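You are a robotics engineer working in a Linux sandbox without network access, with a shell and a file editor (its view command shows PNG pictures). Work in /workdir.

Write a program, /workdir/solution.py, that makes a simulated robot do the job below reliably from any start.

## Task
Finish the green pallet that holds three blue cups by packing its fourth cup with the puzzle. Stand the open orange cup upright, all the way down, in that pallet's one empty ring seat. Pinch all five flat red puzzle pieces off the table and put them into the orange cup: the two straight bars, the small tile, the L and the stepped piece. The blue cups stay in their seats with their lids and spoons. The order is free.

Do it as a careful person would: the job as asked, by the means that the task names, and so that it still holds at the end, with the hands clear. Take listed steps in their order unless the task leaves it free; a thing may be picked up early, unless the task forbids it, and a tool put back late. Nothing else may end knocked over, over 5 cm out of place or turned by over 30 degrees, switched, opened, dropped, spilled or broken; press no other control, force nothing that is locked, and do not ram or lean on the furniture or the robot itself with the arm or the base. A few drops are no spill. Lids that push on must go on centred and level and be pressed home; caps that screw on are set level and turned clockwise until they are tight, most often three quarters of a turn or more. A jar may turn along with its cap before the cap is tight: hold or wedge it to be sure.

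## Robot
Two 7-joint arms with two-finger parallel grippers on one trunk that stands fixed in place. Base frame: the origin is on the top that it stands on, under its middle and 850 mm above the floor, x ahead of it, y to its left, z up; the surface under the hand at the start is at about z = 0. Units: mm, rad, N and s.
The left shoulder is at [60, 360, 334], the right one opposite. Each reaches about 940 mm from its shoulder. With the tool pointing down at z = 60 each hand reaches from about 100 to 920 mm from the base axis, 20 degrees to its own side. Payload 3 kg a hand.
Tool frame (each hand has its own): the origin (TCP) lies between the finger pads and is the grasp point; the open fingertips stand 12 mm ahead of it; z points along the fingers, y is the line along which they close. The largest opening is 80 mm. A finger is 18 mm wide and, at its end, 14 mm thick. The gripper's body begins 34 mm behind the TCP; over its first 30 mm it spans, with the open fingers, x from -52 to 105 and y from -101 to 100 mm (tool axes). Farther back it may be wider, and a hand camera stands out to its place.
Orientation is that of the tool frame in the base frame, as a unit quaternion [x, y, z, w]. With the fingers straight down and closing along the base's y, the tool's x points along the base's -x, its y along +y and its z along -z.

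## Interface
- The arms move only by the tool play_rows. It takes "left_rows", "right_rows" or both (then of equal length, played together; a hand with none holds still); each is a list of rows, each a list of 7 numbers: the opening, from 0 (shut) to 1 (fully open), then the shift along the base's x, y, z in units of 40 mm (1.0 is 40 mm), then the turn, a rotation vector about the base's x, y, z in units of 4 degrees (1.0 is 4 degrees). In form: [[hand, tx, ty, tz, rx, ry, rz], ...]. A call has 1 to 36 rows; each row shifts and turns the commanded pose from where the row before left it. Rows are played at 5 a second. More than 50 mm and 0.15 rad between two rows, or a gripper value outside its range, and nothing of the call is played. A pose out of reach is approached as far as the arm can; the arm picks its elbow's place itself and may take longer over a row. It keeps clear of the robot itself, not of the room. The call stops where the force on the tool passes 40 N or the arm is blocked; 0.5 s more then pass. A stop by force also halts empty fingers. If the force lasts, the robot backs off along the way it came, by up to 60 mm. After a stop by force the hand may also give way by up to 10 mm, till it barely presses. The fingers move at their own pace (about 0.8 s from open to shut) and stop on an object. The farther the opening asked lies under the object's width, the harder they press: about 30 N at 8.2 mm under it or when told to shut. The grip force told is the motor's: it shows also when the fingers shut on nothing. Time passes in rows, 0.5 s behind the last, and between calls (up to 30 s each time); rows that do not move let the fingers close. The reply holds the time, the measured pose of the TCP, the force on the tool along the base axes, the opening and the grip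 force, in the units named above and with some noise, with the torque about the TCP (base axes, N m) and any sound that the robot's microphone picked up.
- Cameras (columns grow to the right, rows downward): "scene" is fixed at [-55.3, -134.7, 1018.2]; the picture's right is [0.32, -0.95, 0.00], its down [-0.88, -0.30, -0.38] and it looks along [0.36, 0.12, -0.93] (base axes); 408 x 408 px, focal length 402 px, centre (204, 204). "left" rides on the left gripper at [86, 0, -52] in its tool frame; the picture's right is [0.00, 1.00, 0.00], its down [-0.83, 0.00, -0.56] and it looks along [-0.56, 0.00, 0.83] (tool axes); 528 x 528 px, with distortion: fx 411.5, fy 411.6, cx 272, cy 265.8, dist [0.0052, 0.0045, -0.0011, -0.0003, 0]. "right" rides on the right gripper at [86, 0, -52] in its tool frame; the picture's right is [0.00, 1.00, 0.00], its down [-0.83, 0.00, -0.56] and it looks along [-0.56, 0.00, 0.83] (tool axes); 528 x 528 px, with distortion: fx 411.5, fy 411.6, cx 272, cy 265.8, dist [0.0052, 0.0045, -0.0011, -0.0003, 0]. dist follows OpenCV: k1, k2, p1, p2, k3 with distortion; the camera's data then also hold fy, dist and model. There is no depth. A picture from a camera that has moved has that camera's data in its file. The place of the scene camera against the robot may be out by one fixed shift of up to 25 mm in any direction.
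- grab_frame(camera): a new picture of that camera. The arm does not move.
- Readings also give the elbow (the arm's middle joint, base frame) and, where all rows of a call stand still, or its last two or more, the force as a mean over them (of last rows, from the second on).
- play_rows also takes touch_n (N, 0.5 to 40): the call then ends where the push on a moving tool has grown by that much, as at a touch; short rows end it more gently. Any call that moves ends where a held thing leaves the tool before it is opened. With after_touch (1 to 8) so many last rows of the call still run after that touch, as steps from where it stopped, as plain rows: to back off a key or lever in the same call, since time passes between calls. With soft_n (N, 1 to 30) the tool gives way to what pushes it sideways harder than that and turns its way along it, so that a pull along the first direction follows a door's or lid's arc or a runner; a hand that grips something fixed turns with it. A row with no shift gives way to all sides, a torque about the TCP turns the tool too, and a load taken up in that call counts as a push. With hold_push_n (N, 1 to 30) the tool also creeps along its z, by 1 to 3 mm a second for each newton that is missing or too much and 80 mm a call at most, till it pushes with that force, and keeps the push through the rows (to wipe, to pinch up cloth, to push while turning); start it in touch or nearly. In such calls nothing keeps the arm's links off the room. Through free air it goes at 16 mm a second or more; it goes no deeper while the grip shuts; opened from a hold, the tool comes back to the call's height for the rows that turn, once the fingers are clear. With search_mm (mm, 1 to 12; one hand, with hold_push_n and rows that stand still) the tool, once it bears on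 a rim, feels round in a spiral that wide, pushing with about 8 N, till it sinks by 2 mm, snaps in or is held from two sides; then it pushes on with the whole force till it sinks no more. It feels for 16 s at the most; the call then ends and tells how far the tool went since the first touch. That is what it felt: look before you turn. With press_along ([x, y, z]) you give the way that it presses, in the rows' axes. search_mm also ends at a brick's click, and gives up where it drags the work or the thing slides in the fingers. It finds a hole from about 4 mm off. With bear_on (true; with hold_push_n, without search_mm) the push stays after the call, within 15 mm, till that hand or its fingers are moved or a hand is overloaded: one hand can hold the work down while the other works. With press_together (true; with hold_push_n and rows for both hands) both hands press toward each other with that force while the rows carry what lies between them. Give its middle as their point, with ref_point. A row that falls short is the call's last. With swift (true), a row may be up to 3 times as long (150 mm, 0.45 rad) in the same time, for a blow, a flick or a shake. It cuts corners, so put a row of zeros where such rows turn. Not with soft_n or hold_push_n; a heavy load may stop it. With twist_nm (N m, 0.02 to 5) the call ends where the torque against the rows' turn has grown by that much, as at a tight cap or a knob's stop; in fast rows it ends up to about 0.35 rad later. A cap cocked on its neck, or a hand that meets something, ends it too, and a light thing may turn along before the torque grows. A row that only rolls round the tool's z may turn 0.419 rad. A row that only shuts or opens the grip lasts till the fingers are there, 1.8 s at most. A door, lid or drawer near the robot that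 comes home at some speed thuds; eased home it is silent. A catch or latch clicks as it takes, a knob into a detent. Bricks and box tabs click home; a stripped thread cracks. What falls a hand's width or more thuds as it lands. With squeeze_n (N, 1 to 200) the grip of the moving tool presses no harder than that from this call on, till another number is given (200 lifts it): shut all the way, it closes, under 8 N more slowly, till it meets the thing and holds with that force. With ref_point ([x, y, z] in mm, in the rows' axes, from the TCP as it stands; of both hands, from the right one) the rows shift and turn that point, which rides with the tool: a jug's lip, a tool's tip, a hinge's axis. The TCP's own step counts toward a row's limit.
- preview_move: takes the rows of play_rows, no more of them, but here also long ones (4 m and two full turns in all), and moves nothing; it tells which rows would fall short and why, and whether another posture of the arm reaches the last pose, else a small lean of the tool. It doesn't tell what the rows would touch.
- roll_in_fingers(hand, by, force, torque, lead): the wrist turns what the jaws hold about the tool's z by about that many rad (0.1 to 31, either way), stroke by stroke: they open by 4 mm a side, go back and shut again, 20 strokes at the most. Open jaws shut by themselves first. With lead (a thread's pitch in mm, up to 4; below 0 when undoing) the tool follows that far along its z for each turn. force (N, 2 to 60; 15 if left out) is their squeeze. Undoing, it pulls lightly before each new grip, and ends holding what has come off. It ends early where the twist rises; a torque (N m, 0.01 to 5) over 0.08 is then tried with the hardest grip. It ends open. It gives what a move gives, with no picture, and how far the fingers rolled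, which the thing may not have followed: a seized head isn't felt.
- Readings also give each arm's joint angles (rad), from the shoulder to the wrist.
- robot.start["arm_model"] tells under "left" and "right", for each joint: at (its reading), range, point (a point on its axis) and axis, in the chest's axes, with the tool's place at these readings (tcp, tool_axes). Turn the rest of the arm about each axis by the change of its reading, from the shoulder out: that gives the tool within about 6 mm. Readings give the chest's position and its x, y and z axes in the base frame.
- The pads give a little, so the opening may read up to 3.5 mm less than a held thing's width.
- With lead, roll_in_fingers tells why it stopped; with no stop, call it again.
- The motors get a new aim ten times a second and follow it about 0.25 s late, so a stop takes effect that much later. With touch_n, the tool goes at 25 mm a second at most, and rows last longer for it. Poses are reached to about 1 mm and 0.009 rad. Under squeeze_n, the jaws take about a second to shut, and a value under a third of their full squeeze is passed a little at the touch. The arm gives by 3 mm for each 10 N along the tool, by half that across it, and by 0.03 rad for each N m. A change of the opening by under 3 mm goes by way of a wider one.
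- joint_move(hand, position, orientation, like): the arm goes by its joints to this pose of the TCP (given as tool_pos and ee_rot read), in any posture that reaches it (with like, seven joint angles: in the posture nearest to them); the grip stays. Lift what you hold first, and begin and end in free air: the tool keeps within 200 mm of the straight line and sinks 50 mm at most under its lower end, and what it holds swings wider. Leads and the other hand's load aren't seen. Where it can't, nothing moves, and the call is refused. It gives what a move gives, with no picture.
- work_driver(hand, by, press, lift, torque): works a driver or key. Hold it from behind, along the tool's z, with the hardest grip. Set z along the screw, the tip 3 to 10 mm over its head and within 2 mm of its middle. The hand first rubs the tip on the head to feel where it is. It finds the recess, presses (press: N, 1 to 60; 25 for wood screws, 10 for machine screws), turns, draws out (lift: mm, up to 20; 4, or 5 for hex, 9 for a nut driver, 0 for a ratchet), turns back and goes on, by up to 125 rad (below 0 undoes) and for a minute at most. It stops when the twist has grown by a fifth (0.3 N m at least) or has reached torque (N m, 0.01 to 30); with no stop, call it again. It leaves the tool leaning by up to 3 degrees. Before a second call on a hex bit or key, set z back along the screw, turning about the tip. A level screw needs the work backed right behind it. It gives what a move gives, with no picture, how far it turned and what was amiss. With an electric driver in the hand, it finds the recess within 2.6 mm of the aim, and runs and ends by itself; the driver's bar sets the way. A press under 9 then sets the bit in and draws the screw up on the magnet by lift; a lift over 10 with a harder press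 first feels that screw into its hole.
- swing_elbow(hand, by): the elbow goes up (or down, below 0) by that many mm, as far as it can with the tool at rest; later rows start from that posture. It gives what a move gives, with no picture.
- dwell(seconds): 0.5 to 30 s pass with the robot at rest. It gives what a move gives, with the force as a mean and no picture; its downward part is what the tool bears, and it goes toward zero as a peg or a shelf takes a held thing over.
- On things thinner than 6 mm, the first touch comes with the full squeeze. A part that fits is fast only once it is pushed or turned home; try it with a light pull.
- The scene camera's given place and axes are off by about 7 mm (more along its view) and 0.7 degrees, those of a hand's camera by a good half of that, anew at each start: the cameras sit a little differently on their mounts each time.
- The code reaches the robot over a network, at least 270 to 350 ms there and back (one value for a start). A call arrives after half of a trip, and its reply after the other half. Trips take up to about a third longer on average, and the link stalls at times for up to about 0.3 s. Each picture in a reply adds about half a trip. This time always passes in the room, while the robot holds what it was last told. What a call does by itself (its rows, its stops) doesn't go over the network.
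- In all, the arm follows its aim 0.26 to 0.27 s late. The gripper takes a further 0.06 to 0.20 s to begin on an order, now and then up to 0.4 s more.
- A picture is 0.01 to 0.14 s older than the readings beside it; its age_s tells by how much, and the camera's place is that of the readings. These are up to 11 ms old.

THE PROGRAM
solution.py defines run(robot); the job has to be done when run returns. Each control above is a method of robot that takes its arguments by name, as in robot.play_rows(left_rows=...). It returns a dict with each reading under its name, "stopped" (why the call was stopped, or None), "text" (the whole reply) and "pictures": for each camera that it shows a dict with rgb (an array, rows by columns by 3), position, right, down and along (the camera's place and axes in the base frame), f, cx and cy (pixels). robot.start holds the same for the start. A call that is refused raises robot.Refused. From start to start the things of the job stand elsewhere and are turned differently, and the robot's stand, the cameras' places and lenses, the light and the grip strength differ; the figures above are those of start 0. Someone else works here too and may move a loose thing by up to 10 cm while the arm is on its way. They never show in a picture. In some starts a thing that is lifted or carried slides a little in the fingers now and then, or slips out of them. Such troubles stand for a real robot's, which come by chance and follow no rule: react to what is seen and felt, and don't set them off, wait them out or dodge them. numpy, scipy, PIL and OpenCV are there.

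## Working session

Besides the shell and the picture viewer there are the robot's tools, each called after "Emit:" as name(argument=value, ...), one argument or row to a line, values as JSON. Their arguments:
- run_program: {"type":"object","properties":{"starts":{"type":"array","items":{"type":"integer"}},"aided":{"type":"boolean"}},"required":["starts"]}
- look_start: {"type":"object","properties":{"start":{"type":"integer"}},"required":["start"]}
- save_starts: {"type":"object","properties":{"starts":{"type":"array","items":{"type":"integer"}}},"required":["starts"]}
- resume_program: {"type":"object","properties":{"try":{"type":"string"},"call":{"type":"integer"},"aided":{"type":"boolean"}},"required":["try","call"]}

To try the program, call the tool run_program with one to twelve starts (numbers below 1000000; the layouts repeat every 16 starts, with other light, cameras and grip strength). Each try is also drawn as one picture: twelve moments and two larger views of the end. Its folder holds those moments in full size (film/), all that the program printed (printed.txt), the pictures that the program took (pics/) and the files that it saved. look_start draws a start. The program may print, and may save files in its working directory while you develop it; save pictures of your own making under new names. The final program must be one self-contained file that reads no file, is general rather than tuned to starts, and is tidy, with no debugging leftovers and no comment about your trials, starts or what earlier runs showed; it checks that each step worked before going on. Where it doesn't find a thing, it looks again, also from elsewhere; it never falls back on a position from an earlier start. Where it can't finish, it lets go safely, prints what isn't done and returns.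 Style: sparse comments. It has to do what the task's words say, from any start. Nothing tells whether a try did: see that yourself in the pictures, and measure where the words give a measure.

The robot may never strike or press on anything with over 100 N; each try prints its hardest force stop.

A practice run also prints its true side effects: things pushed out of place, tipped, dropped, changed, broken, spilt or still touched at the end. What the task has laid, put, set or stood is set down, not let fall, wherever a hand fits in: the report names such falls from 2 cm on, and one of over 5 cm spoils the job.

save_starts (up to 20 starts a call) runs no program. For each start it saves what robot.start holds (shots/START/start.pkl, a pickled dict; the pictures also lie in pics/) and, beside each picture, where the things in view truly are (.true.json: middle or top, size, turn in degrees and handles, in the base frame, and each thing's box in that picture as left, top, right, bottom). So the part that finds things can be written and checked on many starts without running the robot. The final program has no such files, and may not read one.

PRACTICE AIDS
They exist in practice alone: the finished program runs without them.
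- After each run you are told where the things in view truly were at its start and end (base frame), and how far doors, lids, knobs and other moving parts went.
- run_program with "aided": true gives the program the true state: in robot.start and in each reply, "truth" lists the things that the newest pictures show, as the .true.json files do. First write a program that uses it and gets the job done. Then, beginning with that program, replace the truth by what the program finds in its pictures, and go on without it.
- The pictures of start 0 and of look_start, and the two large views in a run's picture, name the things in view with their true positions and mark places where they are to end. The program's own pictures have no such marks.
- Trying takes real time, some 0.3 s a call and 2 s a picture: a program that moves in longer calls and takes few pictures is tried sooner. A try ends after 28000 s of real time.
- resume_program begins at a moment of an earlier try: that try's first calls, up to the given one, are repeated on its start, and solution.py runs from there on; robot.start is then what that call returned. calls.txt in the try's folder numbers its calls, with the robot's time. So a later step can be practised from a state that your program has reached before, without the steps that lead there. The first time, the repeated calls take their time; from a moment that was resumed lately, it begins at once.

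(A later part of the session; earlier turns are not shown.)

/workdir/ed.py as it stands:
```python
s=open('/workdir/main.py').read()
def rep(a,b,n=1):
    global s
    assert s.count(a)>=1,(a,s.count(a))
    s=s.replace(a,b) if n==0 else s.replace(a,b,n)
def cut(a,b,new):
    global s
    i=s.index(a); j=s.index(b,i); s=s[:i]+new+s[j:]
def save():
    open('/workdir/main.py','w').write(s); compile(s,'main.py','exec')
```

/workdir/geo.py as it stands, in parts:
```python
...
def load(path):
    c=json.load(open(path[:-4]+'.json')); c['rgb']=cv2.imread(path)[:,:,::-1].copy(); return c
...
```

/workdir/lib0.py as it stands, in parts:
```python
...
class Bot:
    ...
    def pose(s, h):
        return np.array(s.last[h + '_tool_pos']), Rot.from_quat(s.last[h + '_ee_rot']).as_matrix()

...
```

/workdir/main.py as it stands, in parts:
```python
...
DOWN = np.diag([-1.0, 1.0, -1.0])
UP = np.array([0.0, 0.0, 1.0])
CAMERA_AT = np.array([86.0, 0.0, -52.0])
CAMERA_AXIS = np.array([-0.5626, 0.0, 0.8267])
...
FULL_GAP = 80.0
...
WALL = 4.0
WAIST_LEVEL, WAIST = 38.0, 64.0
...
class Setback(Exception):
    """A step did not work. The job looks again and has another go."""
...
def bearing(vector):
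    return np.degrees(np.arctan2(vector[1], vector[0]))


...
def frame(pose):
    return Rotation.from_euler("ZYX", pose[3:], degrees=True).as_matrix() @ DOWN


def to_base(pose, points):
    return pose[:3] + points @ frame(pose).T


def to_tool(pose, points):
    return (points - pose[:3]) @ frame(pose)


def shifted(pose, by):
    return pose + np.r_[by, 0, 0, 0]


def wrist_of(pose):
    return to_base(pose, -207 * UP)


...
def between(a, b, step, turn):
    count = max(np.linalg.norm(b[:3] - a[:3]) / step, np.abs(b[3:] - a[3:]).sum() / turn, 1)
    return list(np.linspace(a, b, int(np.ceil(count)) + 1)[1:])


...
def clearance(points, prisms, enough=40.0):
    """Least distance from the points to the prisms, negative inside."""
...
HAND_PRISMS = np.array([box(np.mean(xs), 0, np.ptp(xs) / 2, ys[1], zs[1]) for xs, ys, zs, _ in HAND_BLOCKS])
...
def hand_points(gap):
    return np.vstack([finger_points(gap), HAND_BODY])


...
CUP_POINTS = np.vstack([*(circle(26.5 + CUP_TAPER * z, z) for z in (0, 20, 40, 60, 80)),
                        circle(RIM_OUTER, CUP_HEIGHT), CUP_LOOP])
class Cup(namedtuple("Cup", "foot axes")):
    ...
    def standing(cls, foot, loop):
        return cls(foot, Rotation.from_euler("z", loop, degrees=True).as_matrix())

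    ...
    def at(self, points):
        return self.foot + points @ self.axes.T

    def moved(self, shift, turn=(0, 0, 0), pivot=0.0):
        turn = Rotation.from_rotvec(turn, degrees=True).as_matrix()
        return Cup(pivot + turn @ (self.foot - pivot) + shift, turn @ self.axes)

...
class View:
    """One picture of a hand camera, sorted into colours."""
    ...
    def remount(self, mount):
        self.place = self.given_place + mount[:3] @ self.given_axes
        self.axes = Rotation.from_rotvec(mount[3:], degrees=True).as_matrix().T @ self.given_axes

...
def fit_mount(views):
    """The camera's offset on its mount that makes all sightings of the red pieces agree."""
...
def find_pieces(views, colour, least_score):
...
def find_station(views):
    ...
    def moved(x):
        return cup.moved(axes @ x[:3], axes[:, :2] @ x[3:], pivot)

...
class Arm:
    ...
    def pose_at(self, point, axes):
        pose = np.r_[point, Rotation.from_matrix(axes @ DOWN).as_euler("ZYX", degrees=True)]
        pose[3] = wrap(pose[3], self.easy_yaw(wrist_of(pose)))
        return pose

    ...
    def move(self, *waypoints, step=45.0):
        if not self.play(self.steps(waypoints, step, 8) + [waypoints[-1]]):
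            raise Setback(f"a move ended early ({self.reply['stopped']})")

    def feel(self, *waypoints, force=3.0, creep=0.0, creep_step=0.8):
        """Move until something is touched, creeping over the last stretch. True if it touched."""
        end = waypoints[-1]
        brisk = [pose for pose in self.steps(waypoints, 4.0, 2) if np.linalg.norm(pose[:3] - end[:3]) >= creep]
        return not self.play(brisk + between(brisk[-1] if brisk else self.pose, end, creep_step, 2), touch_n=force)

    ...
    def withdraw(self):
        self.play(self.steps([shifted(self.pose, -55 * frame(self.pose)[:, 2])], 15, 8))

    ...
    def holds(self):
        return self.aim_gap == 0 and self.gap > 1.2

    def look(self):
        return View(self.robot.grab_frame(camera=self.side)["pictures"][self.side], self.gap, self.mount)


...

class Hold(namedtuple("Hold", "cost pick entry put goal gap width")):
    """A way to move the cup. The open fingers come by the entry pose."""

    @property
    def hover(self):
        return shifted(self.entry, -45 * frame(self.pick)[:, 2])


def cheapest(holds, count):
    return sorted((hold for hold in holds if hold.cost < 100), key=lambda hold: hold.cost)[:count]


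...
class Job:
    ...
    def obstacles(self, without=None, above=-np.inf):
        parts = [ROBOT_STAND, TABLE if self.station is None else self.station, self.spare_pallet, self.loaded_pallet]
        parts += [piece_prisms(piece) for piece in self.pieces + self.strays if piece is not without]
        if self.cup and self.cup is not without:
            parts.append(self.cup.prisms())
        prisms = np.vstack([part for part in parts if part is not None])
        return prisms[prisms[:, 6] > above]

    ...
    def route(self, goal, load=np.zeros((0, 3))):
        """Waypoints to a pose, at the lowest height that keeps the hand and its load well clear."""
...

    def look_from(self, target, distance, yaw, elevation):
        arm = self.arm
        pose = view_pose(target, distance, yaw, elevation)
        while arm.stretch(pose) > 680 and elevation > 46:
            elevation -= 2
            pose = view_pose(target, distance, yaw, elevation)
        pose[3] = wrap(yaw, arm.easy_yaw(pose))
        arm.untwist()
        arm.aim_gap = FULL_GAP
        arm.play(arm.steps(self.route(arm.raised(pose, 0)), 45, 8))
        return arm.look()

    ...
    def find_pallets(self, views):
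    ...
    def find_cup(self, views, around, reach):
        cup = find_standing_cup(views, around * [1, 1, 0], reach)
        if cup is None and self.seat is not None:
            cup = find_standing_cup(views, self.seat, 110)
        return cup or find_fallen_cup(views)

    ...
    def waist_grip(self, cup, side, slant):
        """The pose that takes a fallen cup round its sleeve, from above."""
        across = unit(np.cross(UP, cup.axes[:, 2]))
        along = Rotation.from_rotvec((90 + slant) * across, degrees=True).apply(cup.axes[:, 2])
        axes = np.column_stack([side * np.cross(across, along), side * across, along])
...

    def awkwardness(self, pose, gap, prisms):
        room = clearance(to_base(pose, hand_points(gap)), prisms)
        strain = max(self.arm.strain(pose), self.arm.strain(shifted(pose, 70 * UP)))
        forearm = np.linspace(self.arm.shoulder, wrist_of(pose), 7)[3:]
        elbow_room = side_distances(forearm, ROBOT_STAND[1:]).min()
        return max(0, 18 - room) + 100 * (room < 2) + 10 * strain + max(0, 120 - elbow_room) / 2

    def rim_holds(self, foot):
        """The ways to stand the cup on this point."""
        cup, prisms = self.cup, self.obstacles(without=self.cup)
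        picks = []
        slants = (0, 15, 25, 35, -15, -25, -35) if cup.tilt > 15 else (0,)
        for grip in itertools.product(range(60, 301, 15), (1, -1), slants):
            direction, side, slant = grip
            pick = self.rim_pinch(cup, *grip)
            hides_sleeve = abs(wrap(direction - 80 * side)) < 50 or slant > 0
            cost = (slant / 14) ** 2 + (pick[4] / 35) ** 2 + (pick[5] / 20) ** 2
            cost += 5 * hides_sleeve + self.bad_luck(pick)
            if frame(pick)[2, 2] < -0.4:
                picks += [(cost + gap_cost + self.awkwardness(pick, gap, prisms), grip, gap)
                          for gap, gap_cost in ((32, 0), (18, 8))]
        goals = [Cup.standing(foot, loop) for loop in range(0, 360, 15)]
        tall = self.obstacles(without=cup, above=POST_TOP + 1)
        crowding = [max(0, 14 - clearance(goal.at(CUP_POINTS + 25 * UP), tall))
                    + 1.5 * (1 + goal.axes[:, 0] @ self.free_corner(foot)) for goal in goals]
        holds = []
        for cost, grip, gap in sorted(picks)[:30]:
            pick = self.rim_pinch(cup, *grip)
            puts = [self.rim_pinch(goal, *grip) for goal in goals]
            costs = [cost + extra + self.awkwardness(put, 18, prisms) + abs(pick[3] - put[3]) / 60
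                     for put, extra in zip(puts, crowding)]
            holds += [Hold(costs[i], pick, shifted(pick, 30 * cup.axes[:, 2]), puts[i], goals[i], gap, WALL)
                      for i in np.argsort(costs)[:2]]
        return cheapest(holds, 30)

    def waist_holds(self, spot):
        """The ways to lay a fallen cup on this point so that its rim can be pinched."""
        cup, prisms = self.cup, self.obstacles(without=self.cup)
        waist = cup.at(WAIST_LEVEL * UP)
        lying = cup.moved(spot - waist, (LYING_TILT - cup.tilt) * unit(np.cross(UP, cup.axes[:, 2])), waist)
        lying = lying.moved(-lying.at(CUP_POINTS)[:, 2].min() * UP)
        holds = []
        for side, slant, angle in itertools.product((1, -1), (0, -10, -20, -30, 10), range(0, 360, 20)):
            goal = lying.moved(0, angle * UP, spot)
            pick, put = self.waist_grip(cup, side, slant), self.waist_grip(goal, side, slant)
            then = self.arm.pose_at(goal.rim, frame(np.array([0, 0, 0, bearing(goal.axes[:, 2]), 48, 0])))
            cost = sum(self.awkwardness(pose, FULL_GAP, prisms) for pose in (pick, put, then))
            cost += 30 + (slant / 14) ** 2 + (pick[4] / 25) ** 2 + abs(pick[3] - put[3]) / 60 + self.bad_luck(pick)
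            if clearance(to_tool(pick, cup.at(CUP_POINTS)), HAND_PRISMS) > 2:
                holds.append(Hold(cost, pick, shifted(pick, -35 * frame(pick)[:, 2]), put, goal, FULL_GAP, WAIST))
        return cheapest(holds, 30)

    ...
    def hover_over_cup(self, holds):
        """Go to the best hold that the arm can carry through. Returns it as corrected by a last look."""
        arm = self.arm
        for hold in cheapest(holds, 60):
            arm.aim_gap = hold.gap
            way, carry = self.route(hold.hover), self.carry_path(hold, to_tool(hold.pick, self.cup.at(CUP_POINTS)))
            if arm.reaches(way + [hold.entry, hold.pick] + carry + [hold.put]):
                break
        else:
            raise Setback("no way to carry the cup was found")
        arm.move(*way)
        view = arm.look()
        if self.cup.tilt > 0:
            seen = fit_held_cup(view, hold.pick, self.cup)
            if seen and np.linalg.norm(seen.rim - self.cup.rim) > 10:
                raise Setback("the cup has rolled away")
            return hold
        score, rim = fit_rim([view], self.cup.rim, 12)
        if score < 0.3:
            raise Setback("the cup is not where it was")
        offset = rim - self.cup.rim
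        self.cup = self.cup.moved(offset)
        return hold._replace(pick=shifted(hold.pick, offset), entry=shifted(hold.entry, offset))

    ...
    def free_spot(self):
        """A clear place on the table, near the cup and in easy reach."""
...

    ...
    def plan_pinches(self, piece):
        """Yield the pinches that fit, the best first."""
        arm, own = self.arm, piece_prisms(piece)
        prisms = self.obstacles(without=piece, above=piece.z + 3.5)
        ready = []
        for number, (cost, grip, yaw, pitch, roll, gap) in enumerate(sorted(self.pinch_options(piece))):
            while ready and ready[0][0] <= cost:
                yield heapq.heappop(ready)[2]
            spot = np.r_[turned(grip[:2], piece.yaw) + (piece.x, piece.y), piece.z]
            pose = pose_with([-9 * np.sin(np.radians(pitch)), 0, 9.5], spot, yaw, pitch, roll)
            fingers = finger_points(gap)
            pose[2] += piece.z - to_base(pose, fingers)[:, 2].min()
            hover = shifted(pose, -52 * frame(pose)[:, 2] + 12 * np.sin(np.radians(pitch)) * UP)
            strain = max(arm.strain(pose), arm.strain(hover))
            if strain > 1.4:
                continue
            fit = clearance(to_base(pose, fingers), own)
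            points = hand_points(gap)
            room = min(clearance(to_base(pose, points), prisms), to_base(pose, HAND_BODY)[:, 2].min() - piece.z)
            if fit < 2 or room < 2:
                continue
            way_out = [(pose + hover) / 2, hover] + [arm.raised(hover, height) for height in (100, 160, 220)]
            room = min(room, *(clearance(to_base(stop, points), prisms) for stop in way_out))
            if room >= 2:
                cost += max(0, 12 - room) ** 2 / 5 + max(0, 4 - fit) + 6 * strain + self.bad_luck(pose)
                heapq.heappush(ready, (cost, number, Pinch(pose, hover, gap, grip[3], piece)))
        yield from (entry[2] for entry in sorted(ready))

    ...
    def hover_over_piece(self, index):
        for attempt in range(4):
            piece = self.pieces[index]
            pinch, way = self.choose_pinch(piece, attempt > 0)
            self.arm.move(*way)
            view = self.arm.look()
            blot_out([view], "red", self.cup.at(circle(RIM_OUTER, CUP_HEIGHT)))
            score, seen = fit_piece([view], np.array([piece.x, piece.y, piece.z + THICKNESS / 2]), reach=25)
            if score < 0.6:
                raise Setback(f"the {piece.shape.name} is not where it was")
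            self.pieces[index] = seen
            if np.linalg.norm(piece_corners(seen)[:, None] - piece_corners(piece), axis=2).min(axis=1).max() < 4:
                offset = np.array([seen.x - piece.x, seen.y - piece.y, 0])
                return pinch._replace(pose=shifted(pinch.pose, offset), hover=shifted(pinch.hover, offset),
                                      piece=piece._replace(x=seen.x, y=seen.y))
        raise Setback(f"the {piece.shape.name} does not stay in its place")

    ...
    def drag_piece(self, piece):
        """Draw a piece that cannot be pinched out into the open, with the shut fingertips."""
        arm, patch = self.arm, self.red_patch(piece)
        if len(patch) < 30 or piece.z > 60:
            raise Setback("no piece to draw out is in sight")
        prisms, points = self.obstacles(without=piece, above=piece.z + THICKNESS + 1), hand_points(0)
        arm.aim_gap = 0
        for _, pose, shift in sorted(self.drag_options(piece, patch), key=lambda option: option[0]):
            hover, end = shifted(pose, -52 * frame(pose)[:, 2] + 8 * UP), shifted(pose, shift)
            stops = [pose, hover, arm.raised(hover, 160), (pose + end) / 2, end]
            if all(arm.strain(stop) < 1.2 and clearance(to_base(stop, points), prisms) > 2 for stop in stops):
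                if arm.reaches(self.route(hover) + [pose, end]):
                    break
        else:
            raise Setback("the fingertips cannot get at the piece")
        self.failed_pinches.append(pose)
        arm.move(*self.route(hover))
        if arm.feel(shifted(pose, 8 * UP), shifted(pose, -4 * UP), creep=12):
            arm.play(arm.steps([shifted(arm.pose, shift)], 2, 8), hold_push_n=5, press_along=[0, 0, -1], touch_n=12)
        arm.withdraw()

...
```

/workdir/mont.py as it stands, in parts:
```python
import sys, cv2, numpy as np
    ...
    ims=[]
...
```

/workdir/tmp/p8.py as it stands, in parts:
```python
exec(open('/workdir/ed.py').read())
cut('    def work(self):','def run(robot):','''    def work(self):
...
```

View /workdir/runs/025_start506/film.png

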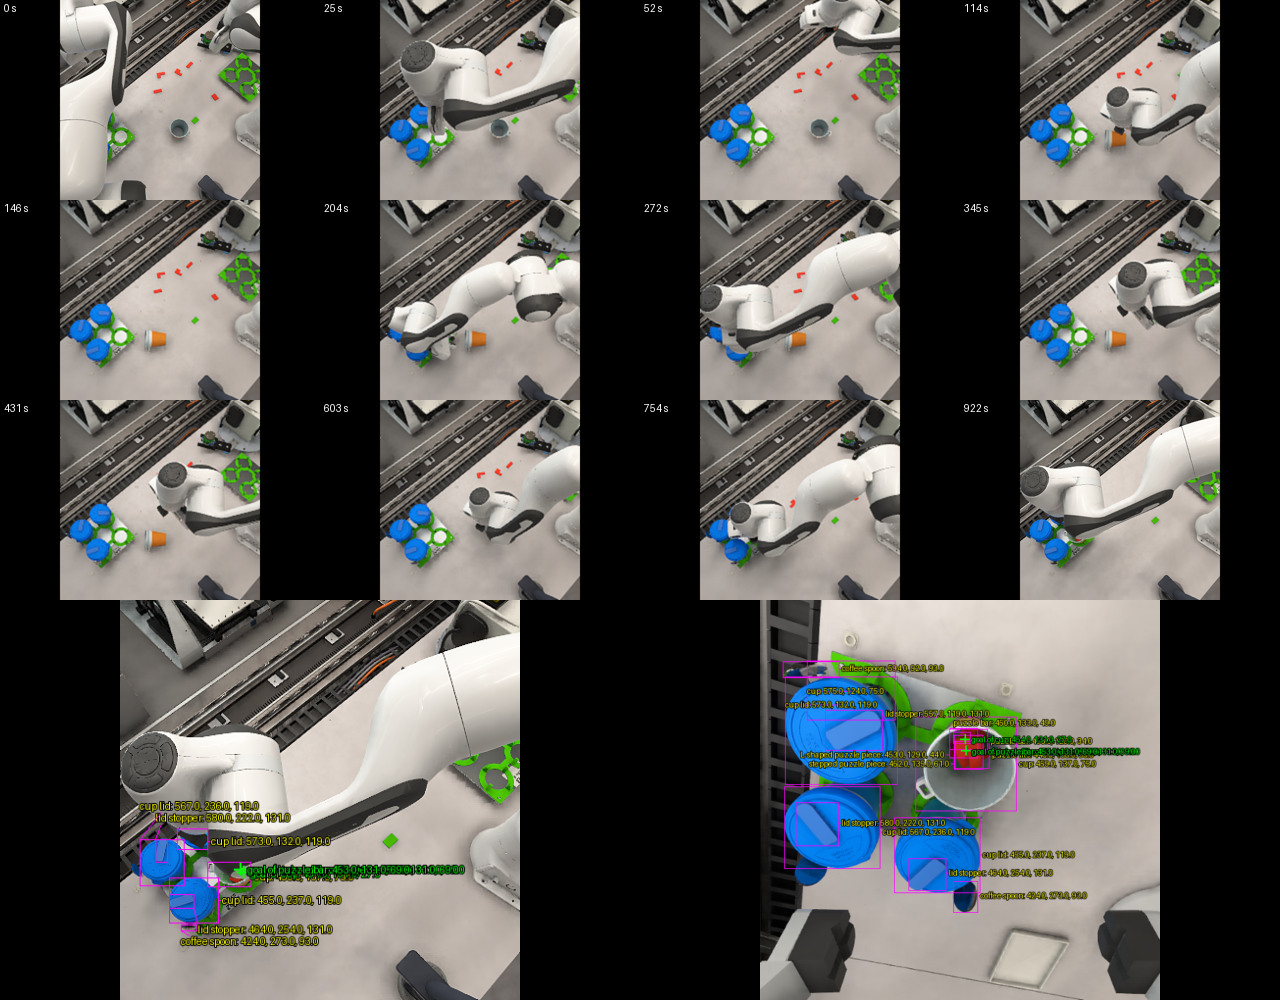

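```bash
cd /workdir; P=runs/025_start506/pics; python3 mont.py tmp/m.png 4 0.7 $P/086_right.png $P/092_right.png $P/131_right.png $P/168_right.png; sed -n '68,75p;100,108p;133,141p;168,173p' runs/025_start506/calls.txt | tr '\n' ';'; cat > tmp/o506.py <<'E'
import pickle,glob,json
exec(open('/workdir/main.py').read())
from geo import load
np.set_printoptions(precision=1,suppress=True,linewidth=200)
RUN='/workdir/runs/025_start506'
L=open(RUN+'/calls.txt').read().strip().split('\n')
F=dict(zip([int(l.split()[0]) for l in L if 'grab' in l],[f for f in sorted(glob.glob(RUN+'/pics/*right.png')) if '/000_' not in f]))
def views(a,b,m=np.zeros(6),gap=80): return [View(load(F[c]),gap,m) for c in F if a<=c<=b]
def pose_of(c):
    d=load(F[c]); A=np.array([d[k] for k in('right','down','along')]); T=np.array([[0,1,0],[-0.8267,0,-0.5626],CAMERA_AXIS])
    R=A.T@T; return np.r_[d['position']-R@CAMERA_AT,Rotation.from_matrix(R@DOWN).as_euler('ZYX',degrees=True)]
class R:
    start=pickle.load(open('/workdir/shots/10/start.pkl','rb'))
    class Refused(Exception): pass
j=Job(R); V=views(0,27); m=fit_mount(V)
for v in V: v.remount(m)
j.find_pallets(V); j.station=find_station(V); j.pieces=find_pieces(V,'red',0.15); j.strays=find_pieces(V,'green',0.6)
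print(m,j.seat)
if __name__=='__main__':
  for (a,b),h in (((62,68),71),((94,100),104),((127,133),137),((162,168),None)):
    j.cup=j.find_cup(views(a,b,m),np.array([330,20,0.]),150)
    print('cup',j.cup.foot,j.cup.axes[:,2].round(2),j.cup.axes[:,0].round(2),j.cup.tilt,'look',pose_of(b),'hover',h and pose_of(h))
    spot=j.free_spot(); H=cheapest(j.rim_holds(spot)+j.waist_holds(spot),60)
    for x in H[:2]+[x for x in H if x.width>10][:1]: print('   ',round(x.cost),x.pick,x.hover[:3],x.gap)
    if h: j.failed_pinches.append(min(H,key=lambda x:np.abs(x.hover-pose_of(h)).sum()).pick)
  pickle.dump((m,j.cup,j.failed_pinches),open('/workdir/tmp/o506.pkl','wb'))
E
python3 tmp/o506.py 2>&1 | tail -20
```

```text
68 185.2 s grab_frame;69 191.2 s preview_move;70 199.3 s play_rows;71 199.7 s grab_frame;72 201.2 s play_rows;73 203.6 s play_rows;74 206.0 s play_rows;75 210.0 s play_rows;100 271.9 s grab_frame;101 278.3 s preview_move;102 286.6 s play_rows;103 288.1 s play_rows;104 288.5 s grab_frame;105 292.4 s play_rows;106 294.0 s play_rows;107 296.1 s play_rows;108 299.3 s play_rows;133 358.3 s grab_frame;134 363.6 s preview_move;135 372.1 s play_rows;136 373.6 s play_rows;137 374.0 s grab_frame;138 375.7 s play_rows;139 377.8 s play_rows;140 379.9 s play_rows;141 382.8 s play_rows;168 445.0 s grab_frame;169 450.4 s preview_move;170 458.9 s play_rows;171 461.2 s play_rows;172 463.3 s play_rows;173 467.6 s play_rows;[-3.1 -3.3  2.4 -0.2 -0.  -0.2] [448.8 123.8  27. ]
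cup [300.3 -15.8  27. ] [0.7 0.7 0.2] [-0.6  0.7 -0.5] 79.97 look [ 443.9  136.8  263.6 -133.2   -7.5    0.1] hover [383.7 107.2  99.7  80.   34.   31.5]
    24 [388.5  20.9  43.   38.9  45.    0.8] [434.   61.7  80.1] 32
    24 [388.5  20.9  43.   38.9  45.    0.8] [434.   61.7  80.1] 32
    30 [325.2  10.3  41.5  46.3 -10.    0. ] [315.6   0.2 120.2] 80.0
cup [300.8 -15.9  27.5] [0.7 0.7 0.2] [-0.6  0.7 -0.4] 79.9 look [ 442.9  137.   262.4 -133.    -7.7    0.2] hover [428.8  64.   88.4  28.4  42.7 -12.1]
    26 [387.5  20.8  50.2  28.2  42.7 -12.5] [429.4  64.9  87.8] 32
    26 [387.5  20.8  50.2  28.2  42.7 -12.5] [429.4  64.9  87.8] 32
    30 [325.6  10.3  42.1  46.6 -10.1  -0. ] [315.9   0.1 120.8] 80.0
cup [300.6 -15.6  27.6] [0.7 0.7 0.2] [-0.6  0.7 -0.5] 79.96 look [ 444.3  136.4  263.2 -133.5   -7.6    0.1] hover [433.2  59.9  81.7  38.2  44.9   0.7]
    25 [389.   20.2  43.6  38.4  44.9   0.9] [435.   60.6  80.6] 32
    25 [389.   20.2  43.6  38.4  44.9   0.9] [435.   60.6  80.6] 32
    30 [325.7  10.2  42.1  45.8 -10.   -0. ] [316.    0.2 120.8] 80.0
cup [300.5 -15.9  27.5] [0.7 0.7 0.2] [-0.6  0.7 -0.4] 80.13 look [ 444.1  135.9  262.2 -133.4   -7.9    0.1] hover None
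    30 [325.5  10.1  41.9  46.1  -9.9   0. ] [316.    0.2 120.8] 80.0
    30 [325.5  10.1  41.9  46.1  -9.9   0. ] [316.    0.2 120.8] 80.0
    30 [325.5  10.1  41.9  46.1  -9.9   0. ] [316.    0.2 120.8] 80.0
```

View /workdir/tmp/m.png

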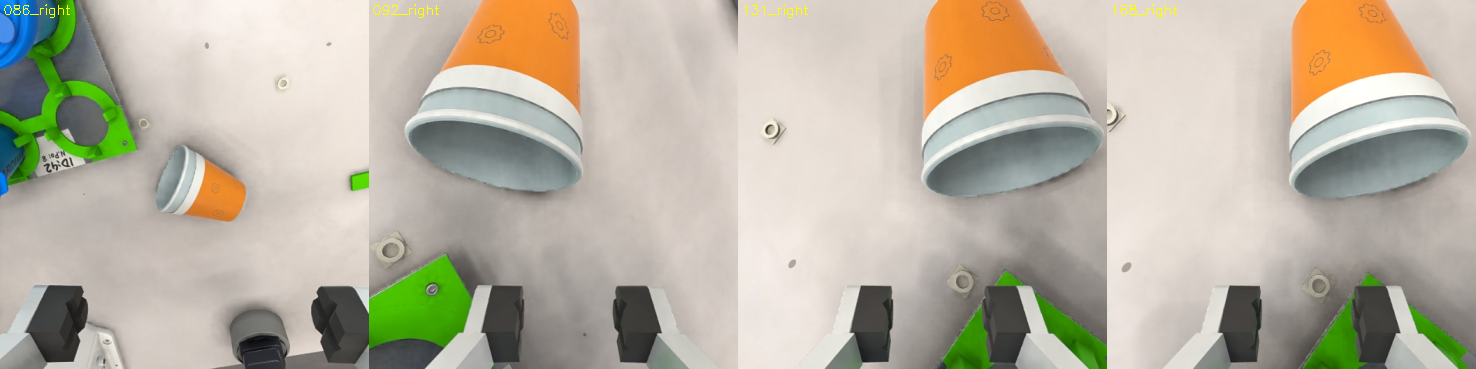

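```bash
cd /workdir
cat > tmp/p9.py <<'E'
exec(open('/workdir/ed.py').read())
cut('class Hold(namedtuple','def cheapest(','''class Hold(namedtuple("Hold", "cost pick entry put goal gap width")):
    """A way to move the cup. The open fingers come by the entry pose."""

    @property
    def hover(self):
        return backed(self.entry, 45)


''')
rep('''def wrist_of(pose):''','''def backed(pose, by):
    return shifted(pose, -by * frame(pose)[:, 2])


def wrist_of(pose):''')
rep('shifted(self.pose, -55 * frame(self.pose)[:, 2])','backed(self.pose, 55)')
rep('shifted(pick, -35 * frame(pick)[:, 2])','entry')
rep('shifted(pose, -52 * frame(pose)[:, 2] + 12 * np.sin(np.radians(pitch)) * UP)','shifted(backed(pose, 52), 12 * np.sin(np.radians(pitch)) * UP)')
rep('shifted(pose, -52 * frame(pose)[:, 2] + 8 * UP)','shifted(backed(pose, 52), 8 * UP)')
rep('''    def awkwardness(self, pose, gap, prisms):
        room = clearance(to_base(pose, hand_points(gap)), prisms)
''','''    def awkwardness(self, pose, gap, prisms, entry=None):
        """The cost of a pose, and of the way to it if the hand comes by an entry pose."""
        points, stops = hand_points(gap), [pose]
        if entry is not None:
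            stops += [(pose + entry) / 2, *(backed(entry, by) for by in (0, 15, 30, 45))]
        room = min(clearance(to_base(stop, points), prisms) for stop in stops)
''')
rep('''            cost += 5 * hides_sleeve + self.bad_luck(pick)
            if frame(pick)[2, 2] < -0.4:
                picks += [(cost + gap_cost + self.awkwardness(pick, gap, prisms), grip, gap)
''','''            cost += 5 * hides_sleeve + self.bad_luck(pick)
            if frame(pick)[2, 2] < -0.4:
                picks += [(cost + gap_cost + self.awkwardness(pick, gap, prisms, shifted(pick, out)), grip, gap)
''')
rep('''        picks = []
        slants''','''        picks, out = [], 30 * cup.axes[:, 2]
        slants''')
rep('''            holds += [Hold(costs[i], pick, shifted(pick, 30 * cup.axes[:, 2]), puts[i], goals[i], gap, WALL)
                      for i in np.argsort(costs)[:2]]
''','''            holds += [Hold(costs[i], pick, shifted(pick, out), puts[i], goals[i], gap, WALL)
                      for i in np.argsort(costs)[:2]]
''')
cut('''        for side, slant, angle in itertools.product((1, -1), (0, -10, -20, -30, 10), range(0, 360, 20)):''','''        return cheapest(holds, 30)

    def bad_luck''','''        for side, slant in itertools.product((1, -1), (0, -10, -20, -30, 10)):
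            pick = self.waist_grip(cup, side, slant)
            if clearance(to_tool(pick, cup.at(CUP_POINTS)), HAND_PRISMS) <= 2:
                continue
            entry = backed(pick, 35)
            cost = 30 + (slant / 14) ** 2 + (pick[4] / 25) ** 2 + self.bad_luck(pick)
            cost += self.awkwardness(pick, FULL_GAP, prisms, entry)
            for angle in range(0, 360, 20):
                goal = lying.moved(0, angle * UP, spot)
                put = self.waist_grip(goal, side, slant)
                then = self.arm.pose_at(goal.rim, frame(np.array([0, 0, 0, bearing(goal.axes[:, 2]), 48, 0])))
                extra = self.awkwardness(put, FULL_GAP, prisms) + abs(pick[3] - put[3]) / 60
                extra += self.awkwardness(then, FULL_GAP, prisms, shifted(then, 30 * goal.axes[:, 2]))
                holds.append(Hold(cost + extra, pick, entry, put, goal, FULL_GAP, WAIST))
''')
rep('''    def look_from(self, target''','''    def approach(self, way):
        """Follow a route. Its last stretch goes by feel if it passes close to something."""
        arm, prisms = self.arm, self.obstacles()
        points, (*_, top, goal) = hand_points(max(arm.gap, arm.aim_gap)), [arm.pose, *way]
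        if all(clearance(to_base(pose, points), prisms) > 12 for pose in between(top, goal, 15, 8)):
            return arm.move(*way)
        arm.move(*way[:-1], top)
        if arm.feel(goal, force=4.0):
            raise Setback("the hand touched something on its way down")

    def look_from(self, target''')
rep('''        arm.move(*way)
        view = arm.look()
''','''        self.approach(way)
        view = arm.look()
''')
rep('''            self.arm.move(*way)
''','''            self.approach(way)
''')
rep('''        arm.move(*self.route(hover))
''','''        self.approach(self.route(hover))
''')
save()
E
python3 tmp/p9.py; awk 'length>120{print FILENAME":"FNR": "length}' main.py; sed -i 's/for x in H\[:2\]+/for x in H[:1]+/' tmp/o506.py; time python3 tmp/o506.py 2>&1 | cut -c1-150 | tail -12
cat > tmp/o511.py <<'E'
s=open('/workdir/tmp/o506.py').read().replace('start506','start511').replace('shots/10','shots/15').split("if __name__")[0]
exec(s)
print(j.station[0],[ (p.shape.name,np.round(p[1:],1)) for p in j.pieces if p.z>10])
cs=sorted(F); starts=[c for c in cs if np.abs(load(F[c])['position']-np.array([345,-525,540])).max()<8]
j.cup=Cup.standing(j.seat,45)
for c in starts:
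    k=cs.index(c); V=[View(load(F[x]),80,m) for x in cs[max(0,k-3):k+4]]
    for p in find_pieces(V,'red',0.15):
        if p.y<-650:
            j.pieces=[p]; pin=list(itertools.islice(j.plan_pinches(p),3))
            print(c,p.shape.name,np.round(p[1:],1),len(pin),pin and pin[0].pose)
E
python3 tmp/o511.py 2>&1 | tail -20
```

```text
cup [300.3 -15.8  27. ] [0.7 0.7 0.2] [-0.6  0.7 -0.5] 79.97 look [ 443.9  136.8  263.6 -133.2   -7.5    0.1] hover [383.7 107.2  99.7  80.   34.   31
    31 [325.2  10.3  41.5  46.3 -10.    0. ] [315.6   0.2 120.2] 80.0
    31 [325.2  10.3  41.5  46.3 -10.    0. ] [315.6   0.2 120.2] 80.0
cup [300.8 -15.9  27.5] [0.7 0.7 0.2] [-0.6  0.7 -0.4] 79.9 look [ 442.9  137.   262.4 -133.    -7.7    0.2] hover [428.8  64.   88.4  28.4  42.7 -12.
    31 [324.7   9.3  41.7  46.6 -20.1   0. ] [305.8 -10.7 116.8] 80.0
    31 [324.7   9.3  41.7  46.6 -20.1   0. ] [305.8 -10.7 116.8] 80.0
cup [300.6 -15.6  27.6] [0.7 0.7 0.2] [-0.6  0.7 -0.5] 79.96 look [ 444.3  136.4  263.2 -133.5   -7.6    0.1] hover [433.2  59.9  81.7  38.2  44.9   0
    31 [324.8   9.2  41.7  45.8 -20.    0. ] [305.6 -10.4 116.9] 80.0
    31 [324.8   9.2  41.7  45.8 -20.    0. ] [305.6 -10.4 116.9] 80.0
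cup [300.5 -15.9  27.5] [0.7 0.7 0.2] [-0.6  0.7 -0.4] 80.13 look [ 444.1  135.9  262.2 -133.4   -7.9    0.1] hover None
    38 [324.6   9.1  41.6  46.1 -19.9   0. ] [305.7 -10.5 116.8] 80.0
    38 [324.6   9.1  41.6  46.1 -19.9   0. ] [305.7 -10.5 116.8] 80.0
[-0.2  0.4 -2.1  0.1  0.  -0.2] [450.2  68.9  27. ]
[ 447.1 -652.2   27.5   40.    24.     0.    50. ] [('stepped piece', array([ 430.7, -718.8,   37. ,  166.6]))]
4 stepped piece [ 430.7 -718.8   37.   166.6] 3 [ 424.4 -703.2   51.   -93.4  -16.     0. ]
58 stepped piece [ 430.7 -718.9   37.   166.7] 3 [ 424.3 -703.3   51.   -93.3  -16.     0. ]
147 stepped piece [ 381.7 -661.3    0.   279. ] 0 []
147 L [ 415.8 -773.     0.   257.3] 0 []
196 stepped piece [ 381.7 -661.4    0.   278.9] 0 []
199 stepped piece [ 381.7 -661.4    0.   278.6] 0 []
226 stepped piece [ 381.7 -661.5    0.   279.1] 0 []
261 stepped piece [ 381.7 -661.5    0.   279.1] 0 []
275 stepped piece [ 381.7 -661.7    0.   279.1] 0 []
real	0m36.870s
user	0m36.371s
sys	0m0.888s
```

```bash
cd /workdir; ls; wc -l main.py solution.py; cat mk.sh
```

```text
calib0.py
dev.py
dev_drop.py
dev_force.py
e1.py
e2.py
e3.py
e4.py
e5.py
e6.py
ed.py
geo.py
kin0.py
lg.sh
lib0.py
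lq.sh
main.py
mk.sh
mont.py
ov.py
pics
pvsum.py
runs
s_only.py
shots
solution.py
start0
sweep.py
t1.py
t10.py
t11.py
t2.py
t3.py
t4.py
t5.py
t6.py
t7.py
t8.py
t9.py
t_off.py
tl.py
tmp
tri.py
tri2.py
  1504 main.py
  1480 solution.py
  2984 total
#!/bin/bash
cat "$@" > /workdir/solution.py
```

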